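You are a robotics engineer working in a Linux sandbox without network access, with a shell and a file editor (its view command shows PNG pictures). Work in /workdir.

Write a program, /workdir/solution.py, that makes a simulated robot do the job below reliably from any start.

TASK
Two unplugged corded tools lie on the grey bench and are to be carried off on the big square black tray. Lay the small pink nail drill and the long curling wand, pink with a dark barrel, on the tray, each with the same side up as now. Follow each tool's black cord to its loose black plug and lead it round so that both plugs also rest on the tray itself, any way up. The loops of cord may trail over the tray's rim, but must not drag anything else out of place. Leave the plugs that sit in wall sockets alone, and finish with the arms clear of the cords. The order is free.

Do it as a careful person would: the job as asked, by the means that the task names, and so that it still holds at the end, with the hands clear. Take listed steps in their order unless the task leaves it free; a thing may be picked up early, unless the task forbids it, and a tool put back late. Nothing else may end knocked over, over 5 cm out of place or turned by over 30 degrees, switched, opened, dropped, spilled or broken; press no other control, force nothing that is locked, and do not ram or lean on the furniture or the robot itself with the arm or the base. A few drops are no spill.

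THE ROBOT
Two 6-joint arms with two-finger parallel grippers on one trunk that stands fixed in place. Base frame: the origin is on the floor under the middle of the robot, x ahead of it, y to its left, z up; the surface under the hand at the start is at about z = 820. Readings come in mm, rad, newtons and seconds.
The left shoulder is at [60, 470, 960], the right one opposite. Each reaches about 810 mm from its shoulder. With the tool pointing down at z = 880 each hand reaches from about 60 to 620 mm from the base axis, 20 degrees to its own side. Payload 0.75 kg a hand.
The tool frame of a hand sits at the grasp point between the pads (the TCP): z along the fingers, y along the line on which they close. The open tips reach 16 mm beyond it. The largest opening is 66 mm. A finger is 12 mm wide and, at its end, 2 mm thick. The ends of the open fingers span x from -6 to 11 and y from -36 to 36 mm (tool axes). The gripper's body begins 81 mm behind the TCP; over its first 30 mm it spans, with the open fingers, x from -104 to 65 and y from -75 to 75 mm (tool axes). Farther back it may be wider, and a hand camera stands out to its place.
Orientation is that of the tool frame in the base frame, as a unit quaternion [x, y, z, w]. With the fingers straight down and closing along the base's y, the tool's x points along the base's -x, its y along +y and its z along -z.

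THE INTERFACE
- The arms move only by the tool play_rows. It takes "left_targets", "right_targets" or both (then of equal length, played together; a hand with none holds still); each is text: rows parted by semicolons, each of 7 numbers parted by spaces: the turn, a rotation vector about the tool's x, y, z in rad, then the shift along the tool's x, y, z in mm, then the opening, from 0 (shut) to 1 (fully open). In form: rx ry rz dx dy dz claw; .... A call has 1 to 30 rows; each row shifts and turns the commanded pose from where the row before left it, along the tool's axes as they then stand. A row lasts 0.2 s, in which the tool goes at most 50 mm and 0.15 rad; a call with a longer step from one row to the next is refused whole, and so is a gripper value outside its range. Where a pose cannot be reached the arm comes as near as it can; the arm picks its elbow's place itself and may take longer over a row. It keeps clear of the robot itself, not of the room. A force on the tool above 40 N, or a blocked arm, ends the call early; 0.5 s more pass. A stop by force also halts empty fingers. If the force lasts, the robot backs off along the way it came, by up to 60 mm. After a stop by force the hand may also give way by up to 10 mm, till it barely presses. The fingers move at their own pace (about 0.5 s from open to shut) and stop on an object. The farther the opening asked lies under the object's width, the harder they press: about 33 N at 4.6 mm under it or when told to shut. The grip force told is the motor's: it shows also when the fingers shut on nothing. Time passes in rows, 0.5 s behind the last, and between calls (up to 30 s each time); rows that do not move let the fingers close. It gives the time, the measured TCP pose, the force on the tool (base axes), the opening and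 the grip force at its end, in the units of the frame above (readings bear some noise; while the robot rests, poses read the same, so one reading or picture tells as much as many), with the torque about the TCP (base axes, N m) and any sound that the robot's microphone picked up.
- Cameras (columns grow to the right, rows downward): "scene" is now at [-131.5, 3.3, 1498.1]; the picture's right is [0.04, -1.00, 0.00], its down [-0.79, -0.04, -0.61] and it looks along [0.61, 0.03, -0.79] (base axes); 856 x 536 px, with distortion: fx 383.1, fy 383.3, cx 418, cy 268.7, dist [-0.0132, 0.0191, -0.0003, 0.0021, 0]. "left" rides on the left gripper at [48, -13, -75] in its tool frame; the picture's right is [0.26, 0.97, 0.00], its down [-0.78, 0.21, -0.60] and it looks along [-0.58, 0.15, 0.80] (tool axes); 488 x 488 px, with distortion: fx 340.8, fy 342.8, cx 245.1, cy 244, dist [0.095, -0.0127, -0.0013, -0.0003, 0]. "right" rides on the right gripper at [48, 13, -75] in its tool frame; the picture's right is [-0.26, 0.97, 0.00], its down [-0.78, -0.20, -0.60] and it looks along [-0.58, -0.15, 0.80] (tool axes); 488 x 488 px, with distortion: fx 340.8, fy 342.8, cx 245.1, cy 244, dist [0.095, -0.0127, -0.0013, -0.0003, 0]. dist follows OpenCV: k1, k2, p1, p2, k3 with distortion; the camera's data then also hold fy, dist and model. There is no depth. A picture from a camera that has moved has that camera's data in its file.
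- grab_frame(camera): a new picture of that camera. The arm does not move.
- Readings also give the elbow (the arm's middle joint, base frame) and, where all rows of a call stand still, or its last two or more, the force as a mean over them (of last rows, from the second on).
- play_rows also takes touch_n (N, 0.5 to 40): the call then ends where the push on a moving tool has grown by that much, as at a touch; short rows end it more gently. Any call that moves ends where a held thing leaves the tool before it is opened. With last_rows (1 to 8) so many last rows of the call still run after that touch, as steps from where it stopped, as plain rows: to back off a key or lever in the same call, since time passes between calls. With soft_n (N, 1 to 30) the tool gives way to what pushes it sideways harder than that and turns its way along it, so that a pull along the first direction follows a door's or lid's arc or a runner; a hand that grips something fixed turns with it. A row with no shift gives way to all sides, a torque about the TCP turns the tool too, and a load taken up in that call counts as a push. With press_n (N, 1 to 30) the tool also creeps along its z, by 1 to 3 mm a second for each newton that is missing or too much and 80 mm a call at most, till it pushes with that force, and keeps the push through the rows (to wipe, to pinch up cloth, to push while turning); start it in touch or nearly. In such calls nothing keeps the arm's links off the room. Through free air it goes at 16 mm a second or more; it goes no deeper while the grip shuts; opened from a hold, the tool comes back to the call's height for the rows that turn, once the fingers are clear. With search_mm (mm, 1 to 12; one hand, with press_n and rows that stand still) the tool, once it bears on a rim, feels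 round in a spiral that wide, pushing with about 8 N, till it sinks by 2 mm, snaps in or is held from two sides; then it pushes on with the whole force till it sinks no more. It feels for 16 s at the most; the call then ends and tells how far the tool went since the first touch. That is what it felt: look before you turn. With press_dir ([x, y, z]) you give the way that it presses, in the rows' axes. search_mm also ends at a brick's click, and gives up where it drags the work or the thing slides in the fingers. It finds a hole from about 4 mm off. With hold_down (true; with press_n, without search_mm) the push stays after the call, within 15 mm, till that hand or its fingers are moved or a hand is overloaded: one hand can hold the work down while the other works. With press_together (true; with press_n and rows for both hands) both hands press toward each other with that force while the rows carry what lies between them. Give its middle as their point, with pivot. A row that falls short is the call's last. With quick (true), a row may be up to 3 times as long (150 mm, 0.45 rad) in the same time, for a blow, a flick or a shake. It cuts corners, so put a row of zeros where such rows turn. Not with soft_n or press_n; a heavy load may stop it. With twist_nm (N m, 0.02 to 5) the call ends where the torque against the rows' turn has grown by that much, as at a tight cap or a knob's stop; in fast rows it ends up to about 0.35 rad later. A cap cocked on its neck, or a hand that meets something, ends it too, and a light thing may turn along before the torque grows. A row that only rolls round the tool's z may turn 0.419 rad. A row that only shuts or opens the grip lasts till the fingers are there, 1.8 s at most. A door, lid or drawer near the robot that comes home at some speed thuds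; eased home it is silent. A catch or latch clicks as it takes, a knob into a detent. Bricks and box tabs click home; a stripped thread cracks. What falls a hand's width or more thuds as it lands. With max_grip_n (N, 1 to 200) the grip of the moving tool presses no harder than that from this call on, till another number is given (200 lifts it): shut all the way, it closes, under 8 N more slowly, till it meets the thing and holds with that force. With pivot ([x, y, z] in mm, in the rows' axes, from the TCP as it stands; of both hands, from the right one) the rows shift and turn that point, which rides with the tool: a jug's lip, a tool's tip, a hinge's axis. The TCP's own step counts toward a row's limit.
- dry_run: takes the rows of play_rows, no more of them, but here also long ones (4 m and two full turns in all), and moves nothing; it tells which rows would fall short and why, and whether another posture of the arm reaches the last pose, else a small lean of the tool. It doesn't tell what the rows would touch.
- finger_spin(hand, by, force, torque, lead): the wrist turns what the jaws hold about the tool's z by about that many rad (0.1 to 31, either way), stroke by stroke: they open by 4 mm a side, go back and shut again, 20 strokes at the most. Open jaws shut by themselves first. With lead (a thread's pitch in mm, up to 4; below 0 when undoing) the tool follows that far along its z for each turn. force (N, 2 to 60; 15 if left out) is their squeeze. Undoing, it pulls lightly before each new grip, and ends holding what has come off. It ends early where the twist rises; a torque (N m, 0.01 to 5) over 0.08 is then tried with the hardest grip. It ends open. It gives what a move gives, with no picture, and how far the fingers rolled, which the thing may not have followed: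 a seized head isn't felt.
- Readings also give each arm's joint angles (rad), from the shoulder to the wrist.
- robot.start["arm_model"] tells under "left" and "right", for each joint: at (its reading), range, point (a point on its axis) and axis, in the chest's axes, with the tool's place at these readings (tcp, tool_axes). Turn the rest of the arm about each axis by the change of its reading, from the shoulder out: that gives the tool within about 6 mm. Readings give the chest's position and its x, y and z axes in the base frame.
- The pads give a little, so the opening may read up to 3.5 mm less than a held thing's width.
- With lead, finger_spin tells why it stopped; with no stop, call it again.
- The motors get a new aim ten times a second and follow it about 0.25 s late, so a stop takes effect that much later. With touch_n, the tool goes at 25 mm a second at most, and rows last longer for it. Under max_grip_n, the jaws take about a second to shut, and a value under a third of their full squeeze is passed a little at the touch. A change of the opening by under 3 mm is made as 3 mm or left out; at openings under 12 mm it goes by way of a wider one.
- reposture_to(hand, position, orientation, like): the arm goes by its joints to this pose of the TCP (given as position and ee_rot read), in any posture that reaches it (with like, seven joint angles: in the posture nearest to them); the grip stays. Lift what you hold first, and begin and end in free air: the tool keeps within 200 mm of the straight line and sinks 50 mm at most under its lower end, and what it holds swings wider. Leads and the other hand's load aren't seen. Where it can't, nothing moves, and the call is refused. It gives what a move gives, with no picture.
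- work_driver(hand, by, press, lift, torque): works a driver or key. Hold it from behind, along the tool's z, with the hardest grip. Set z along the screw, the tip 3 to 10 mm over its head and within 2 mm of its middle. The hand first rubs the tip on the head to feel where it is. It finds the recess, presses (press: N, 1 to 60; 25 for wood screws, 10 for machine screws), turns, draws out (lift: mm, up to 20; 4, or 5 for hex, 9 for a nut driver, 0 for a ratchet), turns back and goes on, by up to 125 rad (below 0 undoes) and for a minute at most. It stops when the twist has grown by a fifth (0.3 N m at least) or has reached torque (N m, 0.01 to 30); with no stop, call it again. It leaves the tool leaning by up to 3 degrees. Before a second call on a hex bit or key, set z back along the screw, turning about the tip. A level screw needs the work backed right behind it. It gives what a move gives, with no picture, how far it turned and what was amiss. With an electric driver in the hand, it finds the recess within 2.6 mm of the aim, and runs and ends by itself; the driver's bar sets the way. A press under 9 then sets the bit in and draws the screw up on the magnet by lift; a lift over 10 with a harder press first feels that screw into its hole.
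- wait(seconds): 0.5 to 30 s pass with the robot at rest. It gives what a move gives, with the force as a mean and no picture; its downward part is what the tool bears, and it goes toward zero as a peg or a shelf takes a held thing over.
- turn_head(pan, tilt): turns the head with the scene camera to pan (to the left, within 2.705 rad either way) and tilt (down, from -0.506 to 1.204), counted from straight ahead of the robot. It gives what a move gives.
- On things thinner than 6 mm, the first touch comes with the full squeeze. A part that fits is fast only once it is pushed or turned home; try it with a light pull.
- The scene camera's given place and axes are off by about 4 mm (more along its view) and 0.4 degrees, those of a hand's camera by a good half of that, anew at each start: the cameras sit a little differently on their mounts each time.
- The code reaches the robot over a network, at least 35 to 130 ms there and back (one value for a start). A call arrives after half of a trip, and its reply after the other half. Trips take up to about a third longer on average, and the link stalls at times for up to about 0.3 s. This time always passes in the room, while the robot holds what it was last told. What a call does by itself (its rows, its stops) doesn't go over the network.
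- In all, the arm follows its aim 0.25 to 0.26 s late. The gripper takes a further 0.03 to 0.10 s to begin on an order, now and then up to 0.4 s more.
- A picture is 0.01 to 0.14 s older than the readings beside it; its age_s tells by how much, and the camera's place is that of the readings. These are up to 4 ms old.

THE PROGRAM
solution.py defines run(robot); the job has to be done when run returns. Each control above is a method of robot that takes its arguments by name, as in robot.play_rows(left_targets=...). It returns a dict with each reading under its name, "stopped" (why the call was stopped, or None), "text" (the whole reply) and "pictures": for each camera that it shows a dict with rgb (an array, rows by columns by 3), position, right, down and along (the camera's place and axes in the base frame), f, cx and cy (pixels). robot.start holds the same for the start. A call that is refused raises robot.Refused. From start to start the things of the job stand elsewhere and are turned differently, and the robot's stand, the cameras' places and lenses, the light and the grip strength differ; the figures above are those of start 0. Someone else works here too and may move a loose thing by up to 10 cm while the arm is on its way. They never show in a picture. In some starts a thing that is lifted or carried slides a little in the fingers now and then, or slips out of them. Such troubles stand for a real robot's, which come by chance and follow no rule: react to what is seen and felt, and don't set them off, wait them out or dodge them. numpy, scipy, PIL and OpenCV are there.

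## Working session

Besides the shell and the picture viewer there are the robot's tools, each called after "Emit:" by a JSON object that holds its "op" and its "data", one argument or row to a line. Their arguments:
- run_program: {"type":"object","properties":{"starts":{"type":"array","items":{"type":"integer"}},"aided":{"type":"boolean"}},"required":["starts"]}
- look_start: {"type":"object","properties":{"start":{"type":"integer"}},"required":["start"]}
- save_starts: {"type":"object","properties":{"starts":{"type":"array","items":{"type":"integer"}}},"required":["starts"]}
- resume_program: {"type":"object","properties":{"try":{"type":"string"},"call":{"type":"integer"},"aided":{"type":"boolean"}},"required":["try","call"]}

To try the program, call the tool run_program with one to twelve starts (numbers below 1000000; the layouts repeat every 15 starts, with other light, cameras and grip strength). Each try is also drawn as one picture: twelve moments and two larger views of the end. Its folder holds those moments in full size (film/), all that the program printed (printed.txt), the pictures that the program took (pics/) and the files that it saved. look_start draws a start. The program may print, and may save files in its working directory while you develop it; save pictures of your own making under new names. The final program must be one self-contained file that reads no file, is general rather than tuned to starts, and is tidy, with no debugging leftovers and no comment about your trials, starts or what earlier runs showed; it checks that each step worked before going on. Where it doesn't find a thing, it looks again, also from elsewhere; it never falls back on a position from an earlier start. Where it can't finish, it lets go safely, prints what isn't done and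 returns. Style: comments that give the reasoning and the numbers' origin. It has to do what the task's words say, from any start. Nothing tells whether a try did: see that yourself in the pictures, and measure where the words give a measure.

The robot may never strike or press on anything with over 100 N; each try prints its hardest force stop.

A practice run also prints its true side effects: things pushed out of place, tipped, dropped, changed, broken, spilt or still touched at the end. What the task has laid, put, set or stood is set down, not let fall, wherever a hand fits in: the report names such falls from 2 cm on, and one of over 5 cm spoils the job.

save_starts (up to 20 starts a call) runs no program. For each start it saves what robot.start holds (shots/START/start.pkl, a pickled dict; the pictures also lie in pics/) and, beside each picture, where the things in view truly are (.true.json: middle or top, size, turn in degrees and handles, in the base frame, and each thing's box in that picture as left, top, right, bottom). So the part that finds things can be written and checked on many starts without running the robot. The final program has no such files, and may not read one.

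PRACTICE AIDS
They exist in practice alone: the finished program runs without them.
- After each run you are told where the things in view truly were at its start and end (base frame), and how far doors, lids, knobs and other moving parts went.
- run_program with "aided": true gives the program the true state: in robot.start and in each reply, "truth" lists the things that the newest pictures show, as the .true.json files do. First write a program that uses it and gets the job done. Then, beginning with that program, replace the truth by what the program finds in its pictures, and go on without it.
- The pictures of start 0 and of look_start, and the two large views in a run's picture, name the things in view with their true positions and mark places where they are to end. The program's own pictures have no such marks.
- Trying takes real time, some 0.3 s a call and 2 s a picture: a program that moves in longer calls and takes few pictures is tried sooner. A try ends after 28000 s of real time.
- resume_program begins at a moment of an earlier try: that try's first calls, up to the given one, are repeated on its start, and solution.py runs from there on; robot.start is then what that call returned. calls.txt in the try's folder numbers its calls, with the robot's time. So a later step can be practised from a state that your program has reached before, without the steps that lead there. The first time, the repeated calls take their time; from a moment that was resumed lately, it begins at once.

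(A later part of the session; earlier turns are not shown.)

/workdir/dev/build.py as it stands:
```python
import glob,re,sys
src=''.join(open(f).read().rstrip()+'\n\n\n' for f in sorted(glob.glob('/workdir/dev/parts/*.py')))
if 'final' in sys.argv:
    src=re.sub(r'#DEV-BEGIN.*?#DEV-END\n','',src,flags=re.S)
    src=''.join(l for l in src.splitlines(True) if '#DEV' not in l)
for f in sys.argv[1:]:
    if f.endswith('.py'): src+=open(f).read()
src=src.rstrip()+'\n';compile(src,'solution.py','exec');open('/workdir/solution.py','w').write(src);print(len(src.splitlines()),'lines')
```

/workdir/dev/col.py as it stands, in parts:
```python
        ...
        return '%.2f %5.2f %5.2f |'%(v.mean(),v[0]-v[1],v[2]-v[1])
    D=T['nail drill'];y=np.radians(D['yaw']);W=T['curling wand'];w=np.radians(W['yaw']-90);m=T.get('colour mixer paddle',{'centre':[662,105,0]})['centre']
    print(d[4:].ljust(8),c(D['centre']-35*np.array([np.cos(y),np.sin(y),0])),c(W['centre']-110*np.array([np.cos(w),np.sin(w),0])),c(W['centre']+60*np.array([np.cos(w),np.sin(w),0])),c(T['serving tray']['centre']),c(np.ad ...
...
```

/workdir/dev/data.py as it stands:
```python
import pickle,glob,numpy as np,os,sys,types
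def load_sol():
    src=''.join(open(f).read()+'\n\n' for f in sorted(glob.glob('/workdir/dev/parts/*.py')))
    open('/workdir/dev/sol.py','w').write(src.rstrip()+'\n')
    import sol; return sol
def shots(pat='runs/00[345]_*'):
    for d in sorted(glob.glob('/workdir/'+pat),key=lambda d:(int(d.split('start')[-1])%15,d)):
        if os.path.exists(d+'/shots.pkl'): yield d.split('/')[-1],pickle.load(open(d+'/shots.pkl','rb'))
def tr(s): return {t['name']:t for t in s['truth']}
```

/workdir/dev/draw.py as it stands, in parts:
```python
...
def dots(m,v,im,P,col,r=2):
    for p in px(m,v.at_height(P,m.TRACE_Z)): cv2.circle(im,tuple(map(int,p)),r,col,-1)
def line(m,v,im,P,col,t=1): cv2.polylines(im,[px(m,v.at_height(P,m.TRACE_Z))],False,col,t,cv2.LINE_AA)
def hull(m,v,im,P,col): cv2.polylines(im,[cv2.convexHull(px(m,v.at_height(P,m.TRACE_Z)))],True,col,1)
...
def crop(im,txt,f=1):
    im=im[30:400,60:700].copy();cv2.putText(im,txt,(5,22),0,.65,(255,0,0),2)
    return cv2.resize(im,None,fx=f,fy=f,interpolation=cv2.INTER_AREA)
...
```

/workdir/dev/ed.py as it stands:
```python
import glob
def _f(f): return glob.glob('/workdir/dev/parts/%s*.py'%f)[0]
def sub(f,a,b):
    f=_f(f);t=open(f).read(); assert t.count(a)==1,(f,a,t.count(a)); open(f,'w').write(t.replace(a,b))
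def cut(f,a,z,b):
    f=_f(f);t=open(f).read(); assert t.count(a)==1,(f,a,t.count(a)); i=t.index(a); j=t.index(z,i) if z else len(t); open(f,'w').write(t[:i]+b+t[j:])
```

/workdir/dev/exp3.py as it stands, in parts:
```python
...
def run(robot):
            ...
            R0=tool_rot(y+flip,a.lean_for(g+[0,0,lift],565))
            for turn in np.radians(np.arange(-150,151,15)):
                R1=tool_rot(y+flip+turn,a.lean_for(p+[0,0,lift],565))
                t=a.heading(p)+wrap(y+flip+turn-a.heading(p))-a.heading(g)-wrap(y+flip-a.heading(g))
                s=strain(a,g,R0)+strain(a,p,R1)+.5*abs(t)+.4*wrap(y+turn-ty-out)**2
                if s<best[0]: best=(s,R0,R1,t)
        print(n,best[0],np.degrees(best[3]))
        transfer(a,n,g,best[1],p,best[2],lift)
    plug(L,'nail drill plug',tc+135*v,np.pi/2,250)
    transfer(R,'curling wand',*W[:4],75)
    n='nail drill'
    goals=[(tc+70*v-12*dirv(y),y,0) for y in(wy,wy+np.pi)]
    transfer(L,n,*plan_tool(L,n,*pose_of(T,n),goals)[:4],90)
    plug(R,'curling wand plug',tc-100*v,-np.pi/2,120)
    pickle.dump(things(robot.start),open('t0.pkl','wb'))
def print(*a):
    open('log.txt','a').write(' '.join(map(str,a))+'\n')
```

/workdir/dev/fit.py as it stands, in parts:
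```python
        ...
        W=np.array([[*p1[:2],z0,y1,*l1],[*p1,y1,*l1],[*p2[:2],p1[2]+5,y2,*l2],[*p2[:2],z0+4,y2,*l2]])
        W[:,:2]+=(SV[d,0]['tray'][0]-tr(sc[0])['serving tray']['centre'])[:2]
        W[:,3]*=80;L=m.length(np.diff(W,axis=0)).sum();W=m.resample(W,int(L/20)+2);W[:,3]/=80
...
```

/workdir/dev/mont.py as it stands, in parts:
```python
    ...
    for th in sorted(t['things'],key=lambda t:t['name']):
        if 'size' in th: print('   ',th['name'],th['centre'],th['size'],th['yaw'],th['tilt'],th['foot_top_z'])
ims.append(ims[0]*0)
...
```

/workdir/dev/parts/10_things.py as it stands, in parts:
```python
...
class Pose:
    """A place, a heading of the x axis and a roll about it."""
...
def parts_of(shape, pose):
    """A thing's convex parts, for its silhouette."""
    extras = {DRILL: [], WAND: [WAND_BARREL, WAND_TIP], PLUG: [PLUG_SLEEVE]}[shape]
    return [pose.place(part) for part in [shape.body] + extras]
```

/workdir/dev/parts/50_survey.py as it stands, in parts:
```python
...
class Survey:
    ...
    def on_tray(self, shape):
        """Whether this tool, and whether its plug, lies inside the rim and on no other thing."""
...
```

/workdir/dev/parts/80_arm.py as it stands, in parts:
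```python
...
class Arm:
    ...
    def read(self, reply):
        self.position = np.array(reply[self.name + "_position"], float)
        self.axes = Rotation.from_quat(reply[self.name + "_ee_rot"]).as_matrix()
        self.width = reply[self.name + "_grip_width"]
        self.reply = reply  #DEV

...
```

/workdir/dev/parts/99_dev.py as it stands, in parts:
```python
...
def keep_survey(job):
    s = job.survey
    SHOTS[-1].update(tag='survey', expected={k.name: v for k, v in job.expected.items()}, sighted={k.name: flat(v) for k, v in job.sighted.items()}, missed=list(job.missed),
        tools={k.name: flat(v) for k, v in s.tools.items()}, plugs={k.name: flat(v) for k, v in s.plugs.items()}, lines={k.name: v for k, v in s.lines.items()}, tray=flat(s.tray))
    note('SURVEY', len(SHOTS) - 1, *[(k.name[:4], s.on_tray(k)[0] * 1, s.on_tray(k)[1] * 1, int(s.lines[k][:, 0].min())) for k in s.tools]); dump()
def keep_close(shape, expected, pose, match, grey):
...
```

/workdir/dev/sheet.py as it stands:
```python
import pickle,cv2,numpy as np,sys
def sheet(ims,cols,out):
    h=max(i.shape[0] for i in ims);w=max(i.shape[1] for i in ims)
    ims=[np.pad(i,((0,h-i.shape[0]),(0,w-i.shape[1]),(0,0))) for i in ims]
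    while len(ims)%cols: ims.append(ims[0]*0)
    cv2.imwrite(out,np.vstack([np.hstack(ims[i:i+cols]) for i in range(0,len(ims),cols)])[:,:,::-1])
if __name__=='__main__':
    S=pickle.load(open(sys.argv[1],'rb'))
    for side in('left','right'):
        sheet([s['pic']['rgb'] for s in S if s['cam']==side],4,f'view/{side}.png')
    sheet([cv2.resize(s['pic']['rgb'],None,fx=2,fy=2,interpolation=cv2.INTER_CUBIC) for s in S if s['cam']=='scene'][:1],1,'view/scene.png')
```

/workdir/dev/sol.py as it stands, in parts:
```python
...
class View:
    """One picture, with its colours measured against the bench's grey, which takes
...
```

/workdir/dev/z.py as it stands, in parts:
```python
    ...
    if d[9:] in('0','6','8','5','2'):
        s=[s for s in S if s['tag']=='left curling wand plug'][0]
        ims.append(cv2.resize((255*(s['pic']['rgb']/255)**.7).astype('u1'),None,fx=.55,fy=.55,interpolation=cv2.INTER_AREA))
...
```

```bash
cd /workdir/dev && cat > rv.py <<'E'
# review of runs: one strip of surveys a run, with the planned path and the predicted cord
from data import *
import cv2,draw
from sheet import sheet
m=load_sol();SH={s.name:s for s in(m.WAND,m.DRILL,m.PLUG)}
P=lambda f:m.Pose(f[:3],f[3],f[4])
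def panel(s,txt,f):
    v=m.View(s['pic'],np.zeros((1,3)),np.ones(3,'f4'));im=draw.top(m,v)
    for n,col in(('nail drill',(255,0,0)),('curling wand',(0,200,0))):
        draw.dots(m,v,im,s['lines'][n],col,1+(f<.8))
        for Q in m.parts_of(m.PLUG,P(s['plugs'][n])): draw.hull(m,v,im,Q,col)
    if 'move' in s:
        draw.dots(m,v,im,s['path']*(1,1,0)+(0,0,828),(255,255,0),2);draw.line(m,v,im,s['future'],(0,120,255),1)
        mv=s['move'];txt+=' %s%s%d'%('TP'[int(mv[0])],'RL'[int(mv[1]>0)],max(mv[10:13]))
    return draw.crop(im,txt,f)
if __name__=='__main__':
    cols=int(sys.argv[1]);ims=[]
    for pat in sys.argv[2:]:
        for d,S in shots('runs/'+pat):
            row=[panel(s,'%s #%d'%(d[9:],i),1900/cols/640) for i,s in enumerate(S) if s['tag']=='survey']
            ims+=row+[row[0]*0]*(-len(row)%cols)
    sheet(ims,cols,'../view/a.png')
E
python rv.py 4 006_start9; grep -v '^    [lr]' ../runs/006_start9/log.txt | cut -c1-200
```

```text
pairs [(-28.9, [270.0, -438.0], [446.0, 200.0]), (-23.8, [270.0, -438.0], [304.0, 118.0]), (-19.4, [542.0, -364.0], [446.0, 200.0])]
SURVEY 0 ('curl', np.int64(0), np.int64(0), 252) ('nail', np.int64(0), np.int64(0), 104)
found [(8.2, [1, 0, 1]), (8.6, [0, 1, 0]), (8.7, [0, 0, 1]), (8.9, [0, 1]), (10.0, [0, 0, 1]), (10.3, [0, 1, 1]), (12.6, [0, 1, 0])]
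PLAN curling wand 8.42 
      [   1.     -1.      0.      0.     -0.11   -0.03   -0.06  320.14 -401.45   -0.1    62.     62.     62.     16.58  -53.82    0.42] 
      [   0.     -1.      1.      0.      0.02   -0.03   -0.04  485.04 -108.01    2.23   71.09   97.58   69.69 -194.58  -41.9    -0.54] 
      [   1.     -1.      1.      0.      0.07   -0.     -0.01  352.29 -124.91   -0.12  123.53  260.05   83.31    1.45  -97.9     0.  ]
close 3 plug [-2.4 -7.7 -1.2] 0.00 -0.04 match 0.95
close 4 plug [-1.6  4.1  2.5] 0.00 0.00 match 0.90
tray shift [0. 0. 0.] 0.00
pairs [(-28.2, [318.0, -404.0], [446.0, 200.0]), (-16.8, [318.0, -404.0], [304.0, 118.0]), (-13.2, [394.0, -264.0], [446.0, 200.0])]
SURVEY 6 ('curl', np.int64(0), np.int64(0), 280) ('nail', np.int64(0), np.int64(0), 96)
found [(7.0, [0, 0, 1]), (7.2, [0, 1, 0]), (9.1, [1, 0]), (9.4, [0, 1]), (10.4, [0, 1, 0]), (10.6, [0, 0, 1]), (10.9, [0, 1, 1]), (11.5, [0, 1, 1]), (11.9, [1, 0, 1]), (13.4, [0, 1, 0]), (18.9, [0, 1]
PLAN curling wand 6.82 
      [   0.     -1.      1.      0.     -0.07    0.      0.    417.78 -486.59    1.37   62.     62.15   65.28    0.44   14.08   -0.16] 
      [  1.    -1.     1.     0.     0.01  -0.05  -0.05 337.76 -84.81   2.91  84.23  62.    62.     0.     0.     0.04] 
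      [  0.    -1.     1.     0.     0.25  -0.    -0.   481.25 -85.18   2.38  74.2   62.    73.09   4.5   24.62  -0.14]
close 7 curling wand [-6.7 -4.4  2. ] -0.01 0.00 match 0.88
close 8 curling wand [-7.2  4.3  4.5] -0.00 0.00 match 0.87
tray shift [0. 0. 0.] 0.00
pairs [(-28.0, [302.0, -392.0], [446.0, 200.0]), (-16.4, [302.0, -392.0], [302.0, 118.0]), (-7.6, [302.0, -392.0], [664.0, 478.0])]
SURVEY 10 ('curl', np.int64(0), np.int64(0), 172) ('nail', np.int64(0), np.int64(0), 104)
found [(3.8, [1, 0]), (4.6, [1, 0]), (5.5, [0, 1])]
PLAN curling wand 3.89 
      [   1.     -1.      1.      0.      0.08    0.      0.    333.28 -132.74   -2.99   62.     62.     62.     -0.      0.     -0.  ] 
      [   0.     -1.      1.      0.      0.12   -0.      0.    486.59 -108.72    2.31   62.     62.     62.      0.      0.      0.  ]
close 11 plug [-2.6 -4.4 -1.2] 0.04 -0.03 match 0.96
close 12 plug [0.5 0.6 1.2] 0.00 0.06 match 0.96
tray shift [0. 0. 0.] 0.00
pairs [(-28.4, [338.0, -132.0], [446.0, 200.0]), (-16.6, [338.0, -132.0], [302.0, 118.0]), (-16.2, [378.0, -202.0], [446.0, 200.0])]
SURVEY 14 ('curl', np.int64(0), 1, 188) ('nail', np.int64(0), np.int64(0), 92)
found [(2.1, [0])]
PLAN curling wand 2.17 
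      [   0.     -1.      1.      0.      0.01   -0.01    0.    483.33 -113.49    2.28   62.     62.     62.      2.     27.22   -0.04]
close 15 curling wand [-3.9 -2.4  1. ] 0.00 0.00 match 0.87
close 16 curling wand [0.  1.9 0.5] 0.00 0.00 match 0.88
tray shift [0. 0. 0.] 0.00
pairs [(-26.9, [320.0, -150.0], [446.0, 200.0]), (-15.2, [320.0, -150.0], [304.0, 118.0]), (-11.6, [304.0, 118.0], [446.0, 200.0])]
SURVEY 18 ('curl', 1, 1, 328) ('nail', np.int64(0), np.int64(0), 92)
found [(9.5, [1, 0]), (9.7, [0, 1]), (12.3, [0, 1, 1]), (12.4, [0, 1, 1]), (13.2, [1, 0]), (13.3, [1, 0, 0]), (13.8, [1, 0, 1]), (14.5, [1, 1, 0]), (14.7, [0, 0, 1]), (14.9, [1, 0, 0]), (15.4, [1, 1, 
PLAN nail drill 8.95 
      [  1.     1.     1.     0.    -0.23  -0.07  -0.13 482.93  39.67  -2.27 110.03  62.    62.   -68.47  22.93  -0.45] 
      [  0.     1.     1.     0.     0.4    0.    -0.04 474.37 -11.81   2.61 103.42  62.    79.18   9.54 -17.68  -0.22]
close 19 plug [ 7.1 -1.5 -5. ] 0.52 -0.19 match 0.89
NO GRASP
pairs [(-25.5, [318.0, -150.0], [457.0, 203.0]), (-10.3, [304.0, 118.0], [457.0, 203.0]), (-3.8, [780.0, -240.0], [457.0, 203.0])]
SURVEY 20 ('curl', 1, 1, 328) ('nail', np.int64(0), np.int64(0), 108)
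found [(10.3, [1, 0]), (11.9, [0, 1, 0]), (12.3, [1, 0, 1]), (12.7, [1, 0, 0]), (12.7, [0, 1]), (14.0, [1, 1, 0]), (14.0, [0, 0, 1]), (14.0, [0, 1, 1]), (14.2, [1, 1, 0]), (14.8, [1, 0, 1]), (17.4, [1
PLAN nail drill 9.56 
      [  1.     1.     0.     0.    -0.08  -0.23   0.07 483.49  32.33  -2.09  62.    62.    62.     0.   -16.92   0.55] 
      [  0.     1.     1.     0.     0.44   0.01   0.06 480.13 -19.29   2.63 171.67  88.66  70.91  26.   -37.08   0.08]
close 21 plug [ 1.8  0.7 -6.2] 0.06 1.00 match 0.78
close 22 plug [-1.1 -1.8 -3.8] 0.00 0.97 match 0.74
tray shift [-2.  0.  0.] 0.00
pairs [(-28.2, [320.0, -150.0], [480.0, 50.0]), (-15.6, [320.0, -150.0], [304.0, 118.0]), (-12.8, [304.0, 118.0], [480.0, 50.0])]
SURVEY 24 ('curl', 1, 1, 328) ('nail', np.int64(0), 1, 140)
found [(7.8, [0]), (11.5, [0, 0]), (11.8, [1, 0]), (12.0, [0, 1]), (13.3, [0, 1, 0]), (13.5, [1, 0, 0]), (13.5, [0, 0]), (15.1, [1, 1, 0])]
PLAN nail drill 5.74 
      [  0.     1.     0.     0.     0.39   0.02   0.09 481.43  -5.51   2.69  62.    62.    67.6  -19.96   2.36   0.23]
close 25 nail drill [-1.5 -9.1  3. ] -0.00 0.00 match 0.89
close 26 nail drill [-3.1  0.6  0. ] -0.00 0.00 match 0.85
tray shift [-2.  0.  0.] 0.00
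pairs [(-26.5, [320.0, -148.0], [510.0, 78.0]), (-13.4, [320.0, -148.0], [244.0, 14.0]), (-12.5, [244.0, 14.0], [510.0, 78.0])]
SURVEY 28 ('curl', 1, 1, 328) ('nail', 1, 1, 220)
```

View /workdir/view/a.png

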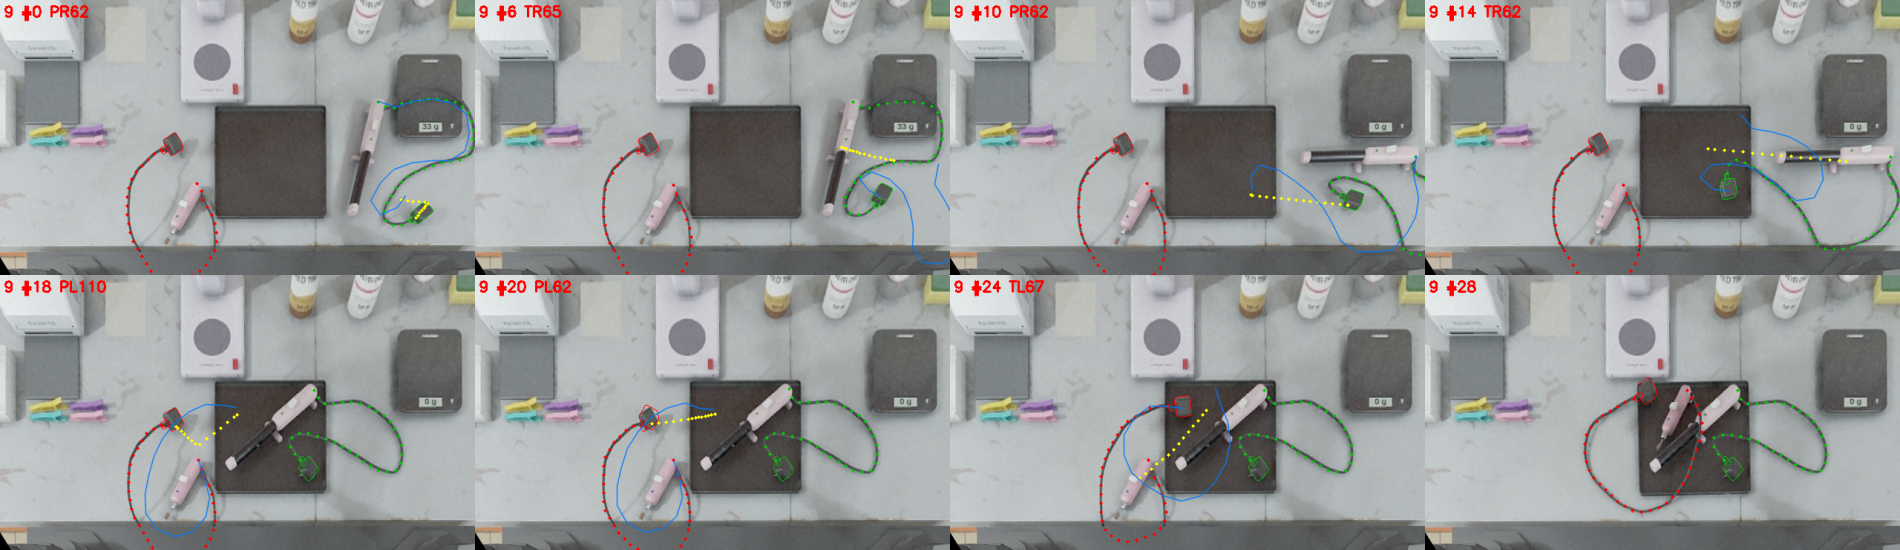

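View /workdir/runs/006_start9/film.png

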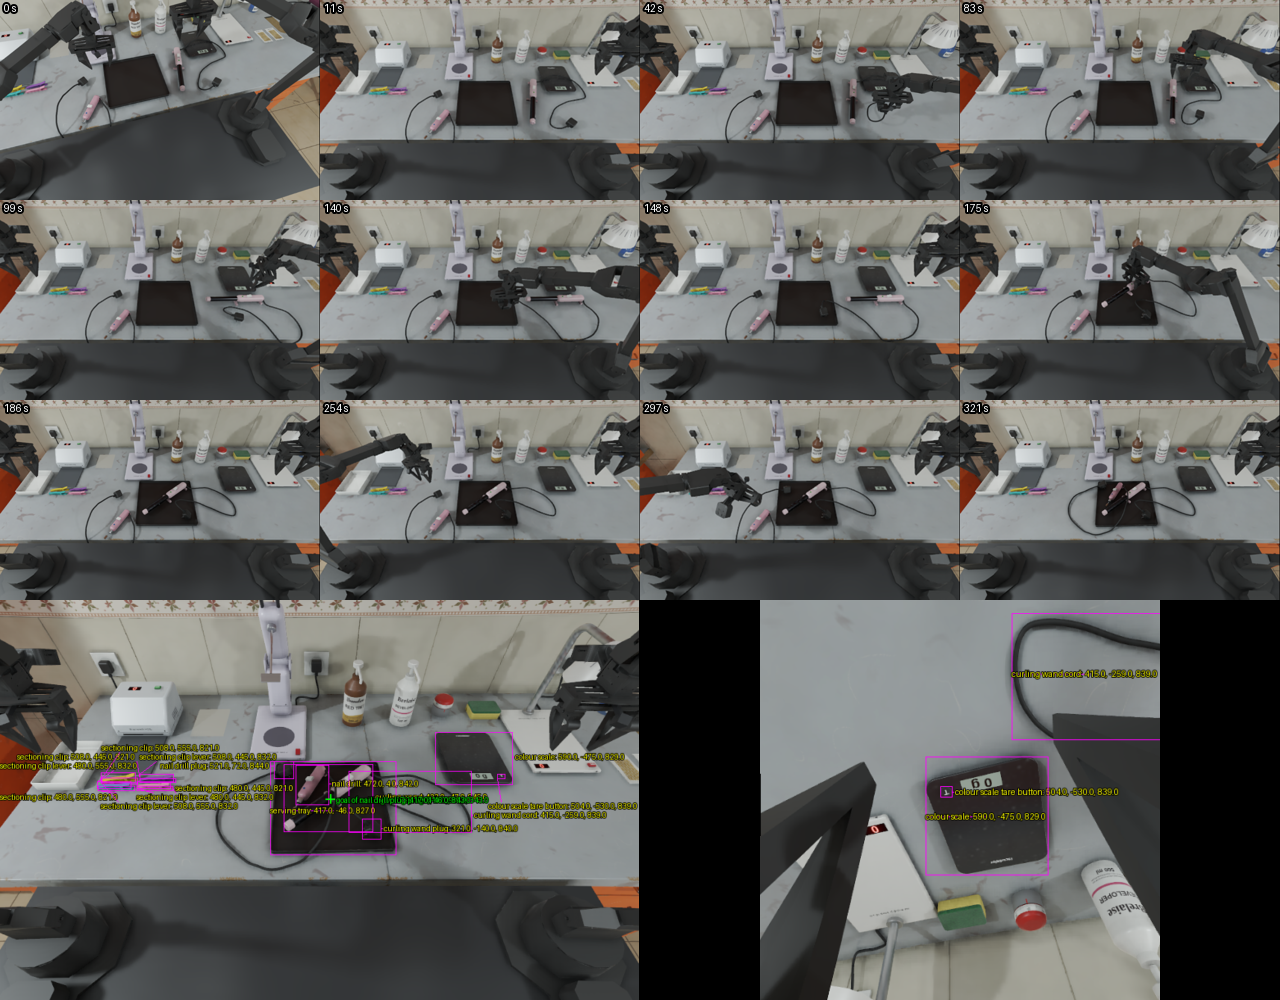

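```bash
cd /workdir/dev && cat > ev.py <<'E'
# truth-based summary of aided runs
from data import *
import re
def rot(a): a=np.radians(a);return np.array([[np.cos(a),-np.sin(a)],[np.sin(a),np.cos(a)]])
for pat in sys.argv[1:]:
  for d,S in shots('runs/'+pat):
    V=[s for s in S if s['tag']=='survey'];log=open('/workdir/runs/%s/log.txt'%d).read()
    out='%s moves %d nograsp %d stop %d |'%(d[9:],log.count('tray shift'),log.count('NO GRASP'),log.count('STOP'))
    if not V[0]['truth']: print(out);continue
    A,B=V[0]['truth'],V[-1]['truth'];T=tr(V[-1]);t=T['serving tray']
    for n,k in(('curling wand','W'),('nail drill','D'),('curling wand plug','wp'),('nail drill plug','dp')):
        if n not in T: out+=' %s ?'%k;continue
        x=T[n];c=(np.array(x['centre'][:2])-t['centre'][:2])@rot(t['yaw'])
        out+=' %s m%d z%d t%d f%d;'%(k,145-abs(c).max(),x['centre'][2],x.get('tilt',0),x['foot_top_z'][0])
    for n in('sectioning clip','colour scale','serving tray','colour mixer'):
        a,b=[x for x in A if x['name']==n],[x for x in B if x['name']==n]
        if len(a)!=len(b): out+=' %s count'%n;continue
        for x,y in zip(a,b):
            dd=np.linalg.norm(np.subtract(x['centre'],y['centre']));da=(y['yaw']-x['yaw']+180)%360-180
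            if dd>8 or abs(da)>5 or y.get('tilt',0)>10: out+=' [%s %dmm %d° t%d]'%(n.split()[1],dd,da,y.get('tilt',0))
    print(out)
E
python ev.py '006*'; python - <<'E'
import sys;sys.path.insert(0,'/workdir/dev')
from ed import *
sub('99','s.on_tray(k)[0] * 1, s.on_tray(k)[1] * 1','int(s.on_tray(k)[0]), int(s.on_tray(k)[1])')
E
python build.py
```

```text
9 moves 6 nograsp 1 stop 0 | W m139 z845 t0 f824; D m89 z842 t16 f822; wp m47 z840 t45 f811; dp m28 z844 t23 f816; colour scale count
1671 lines
```

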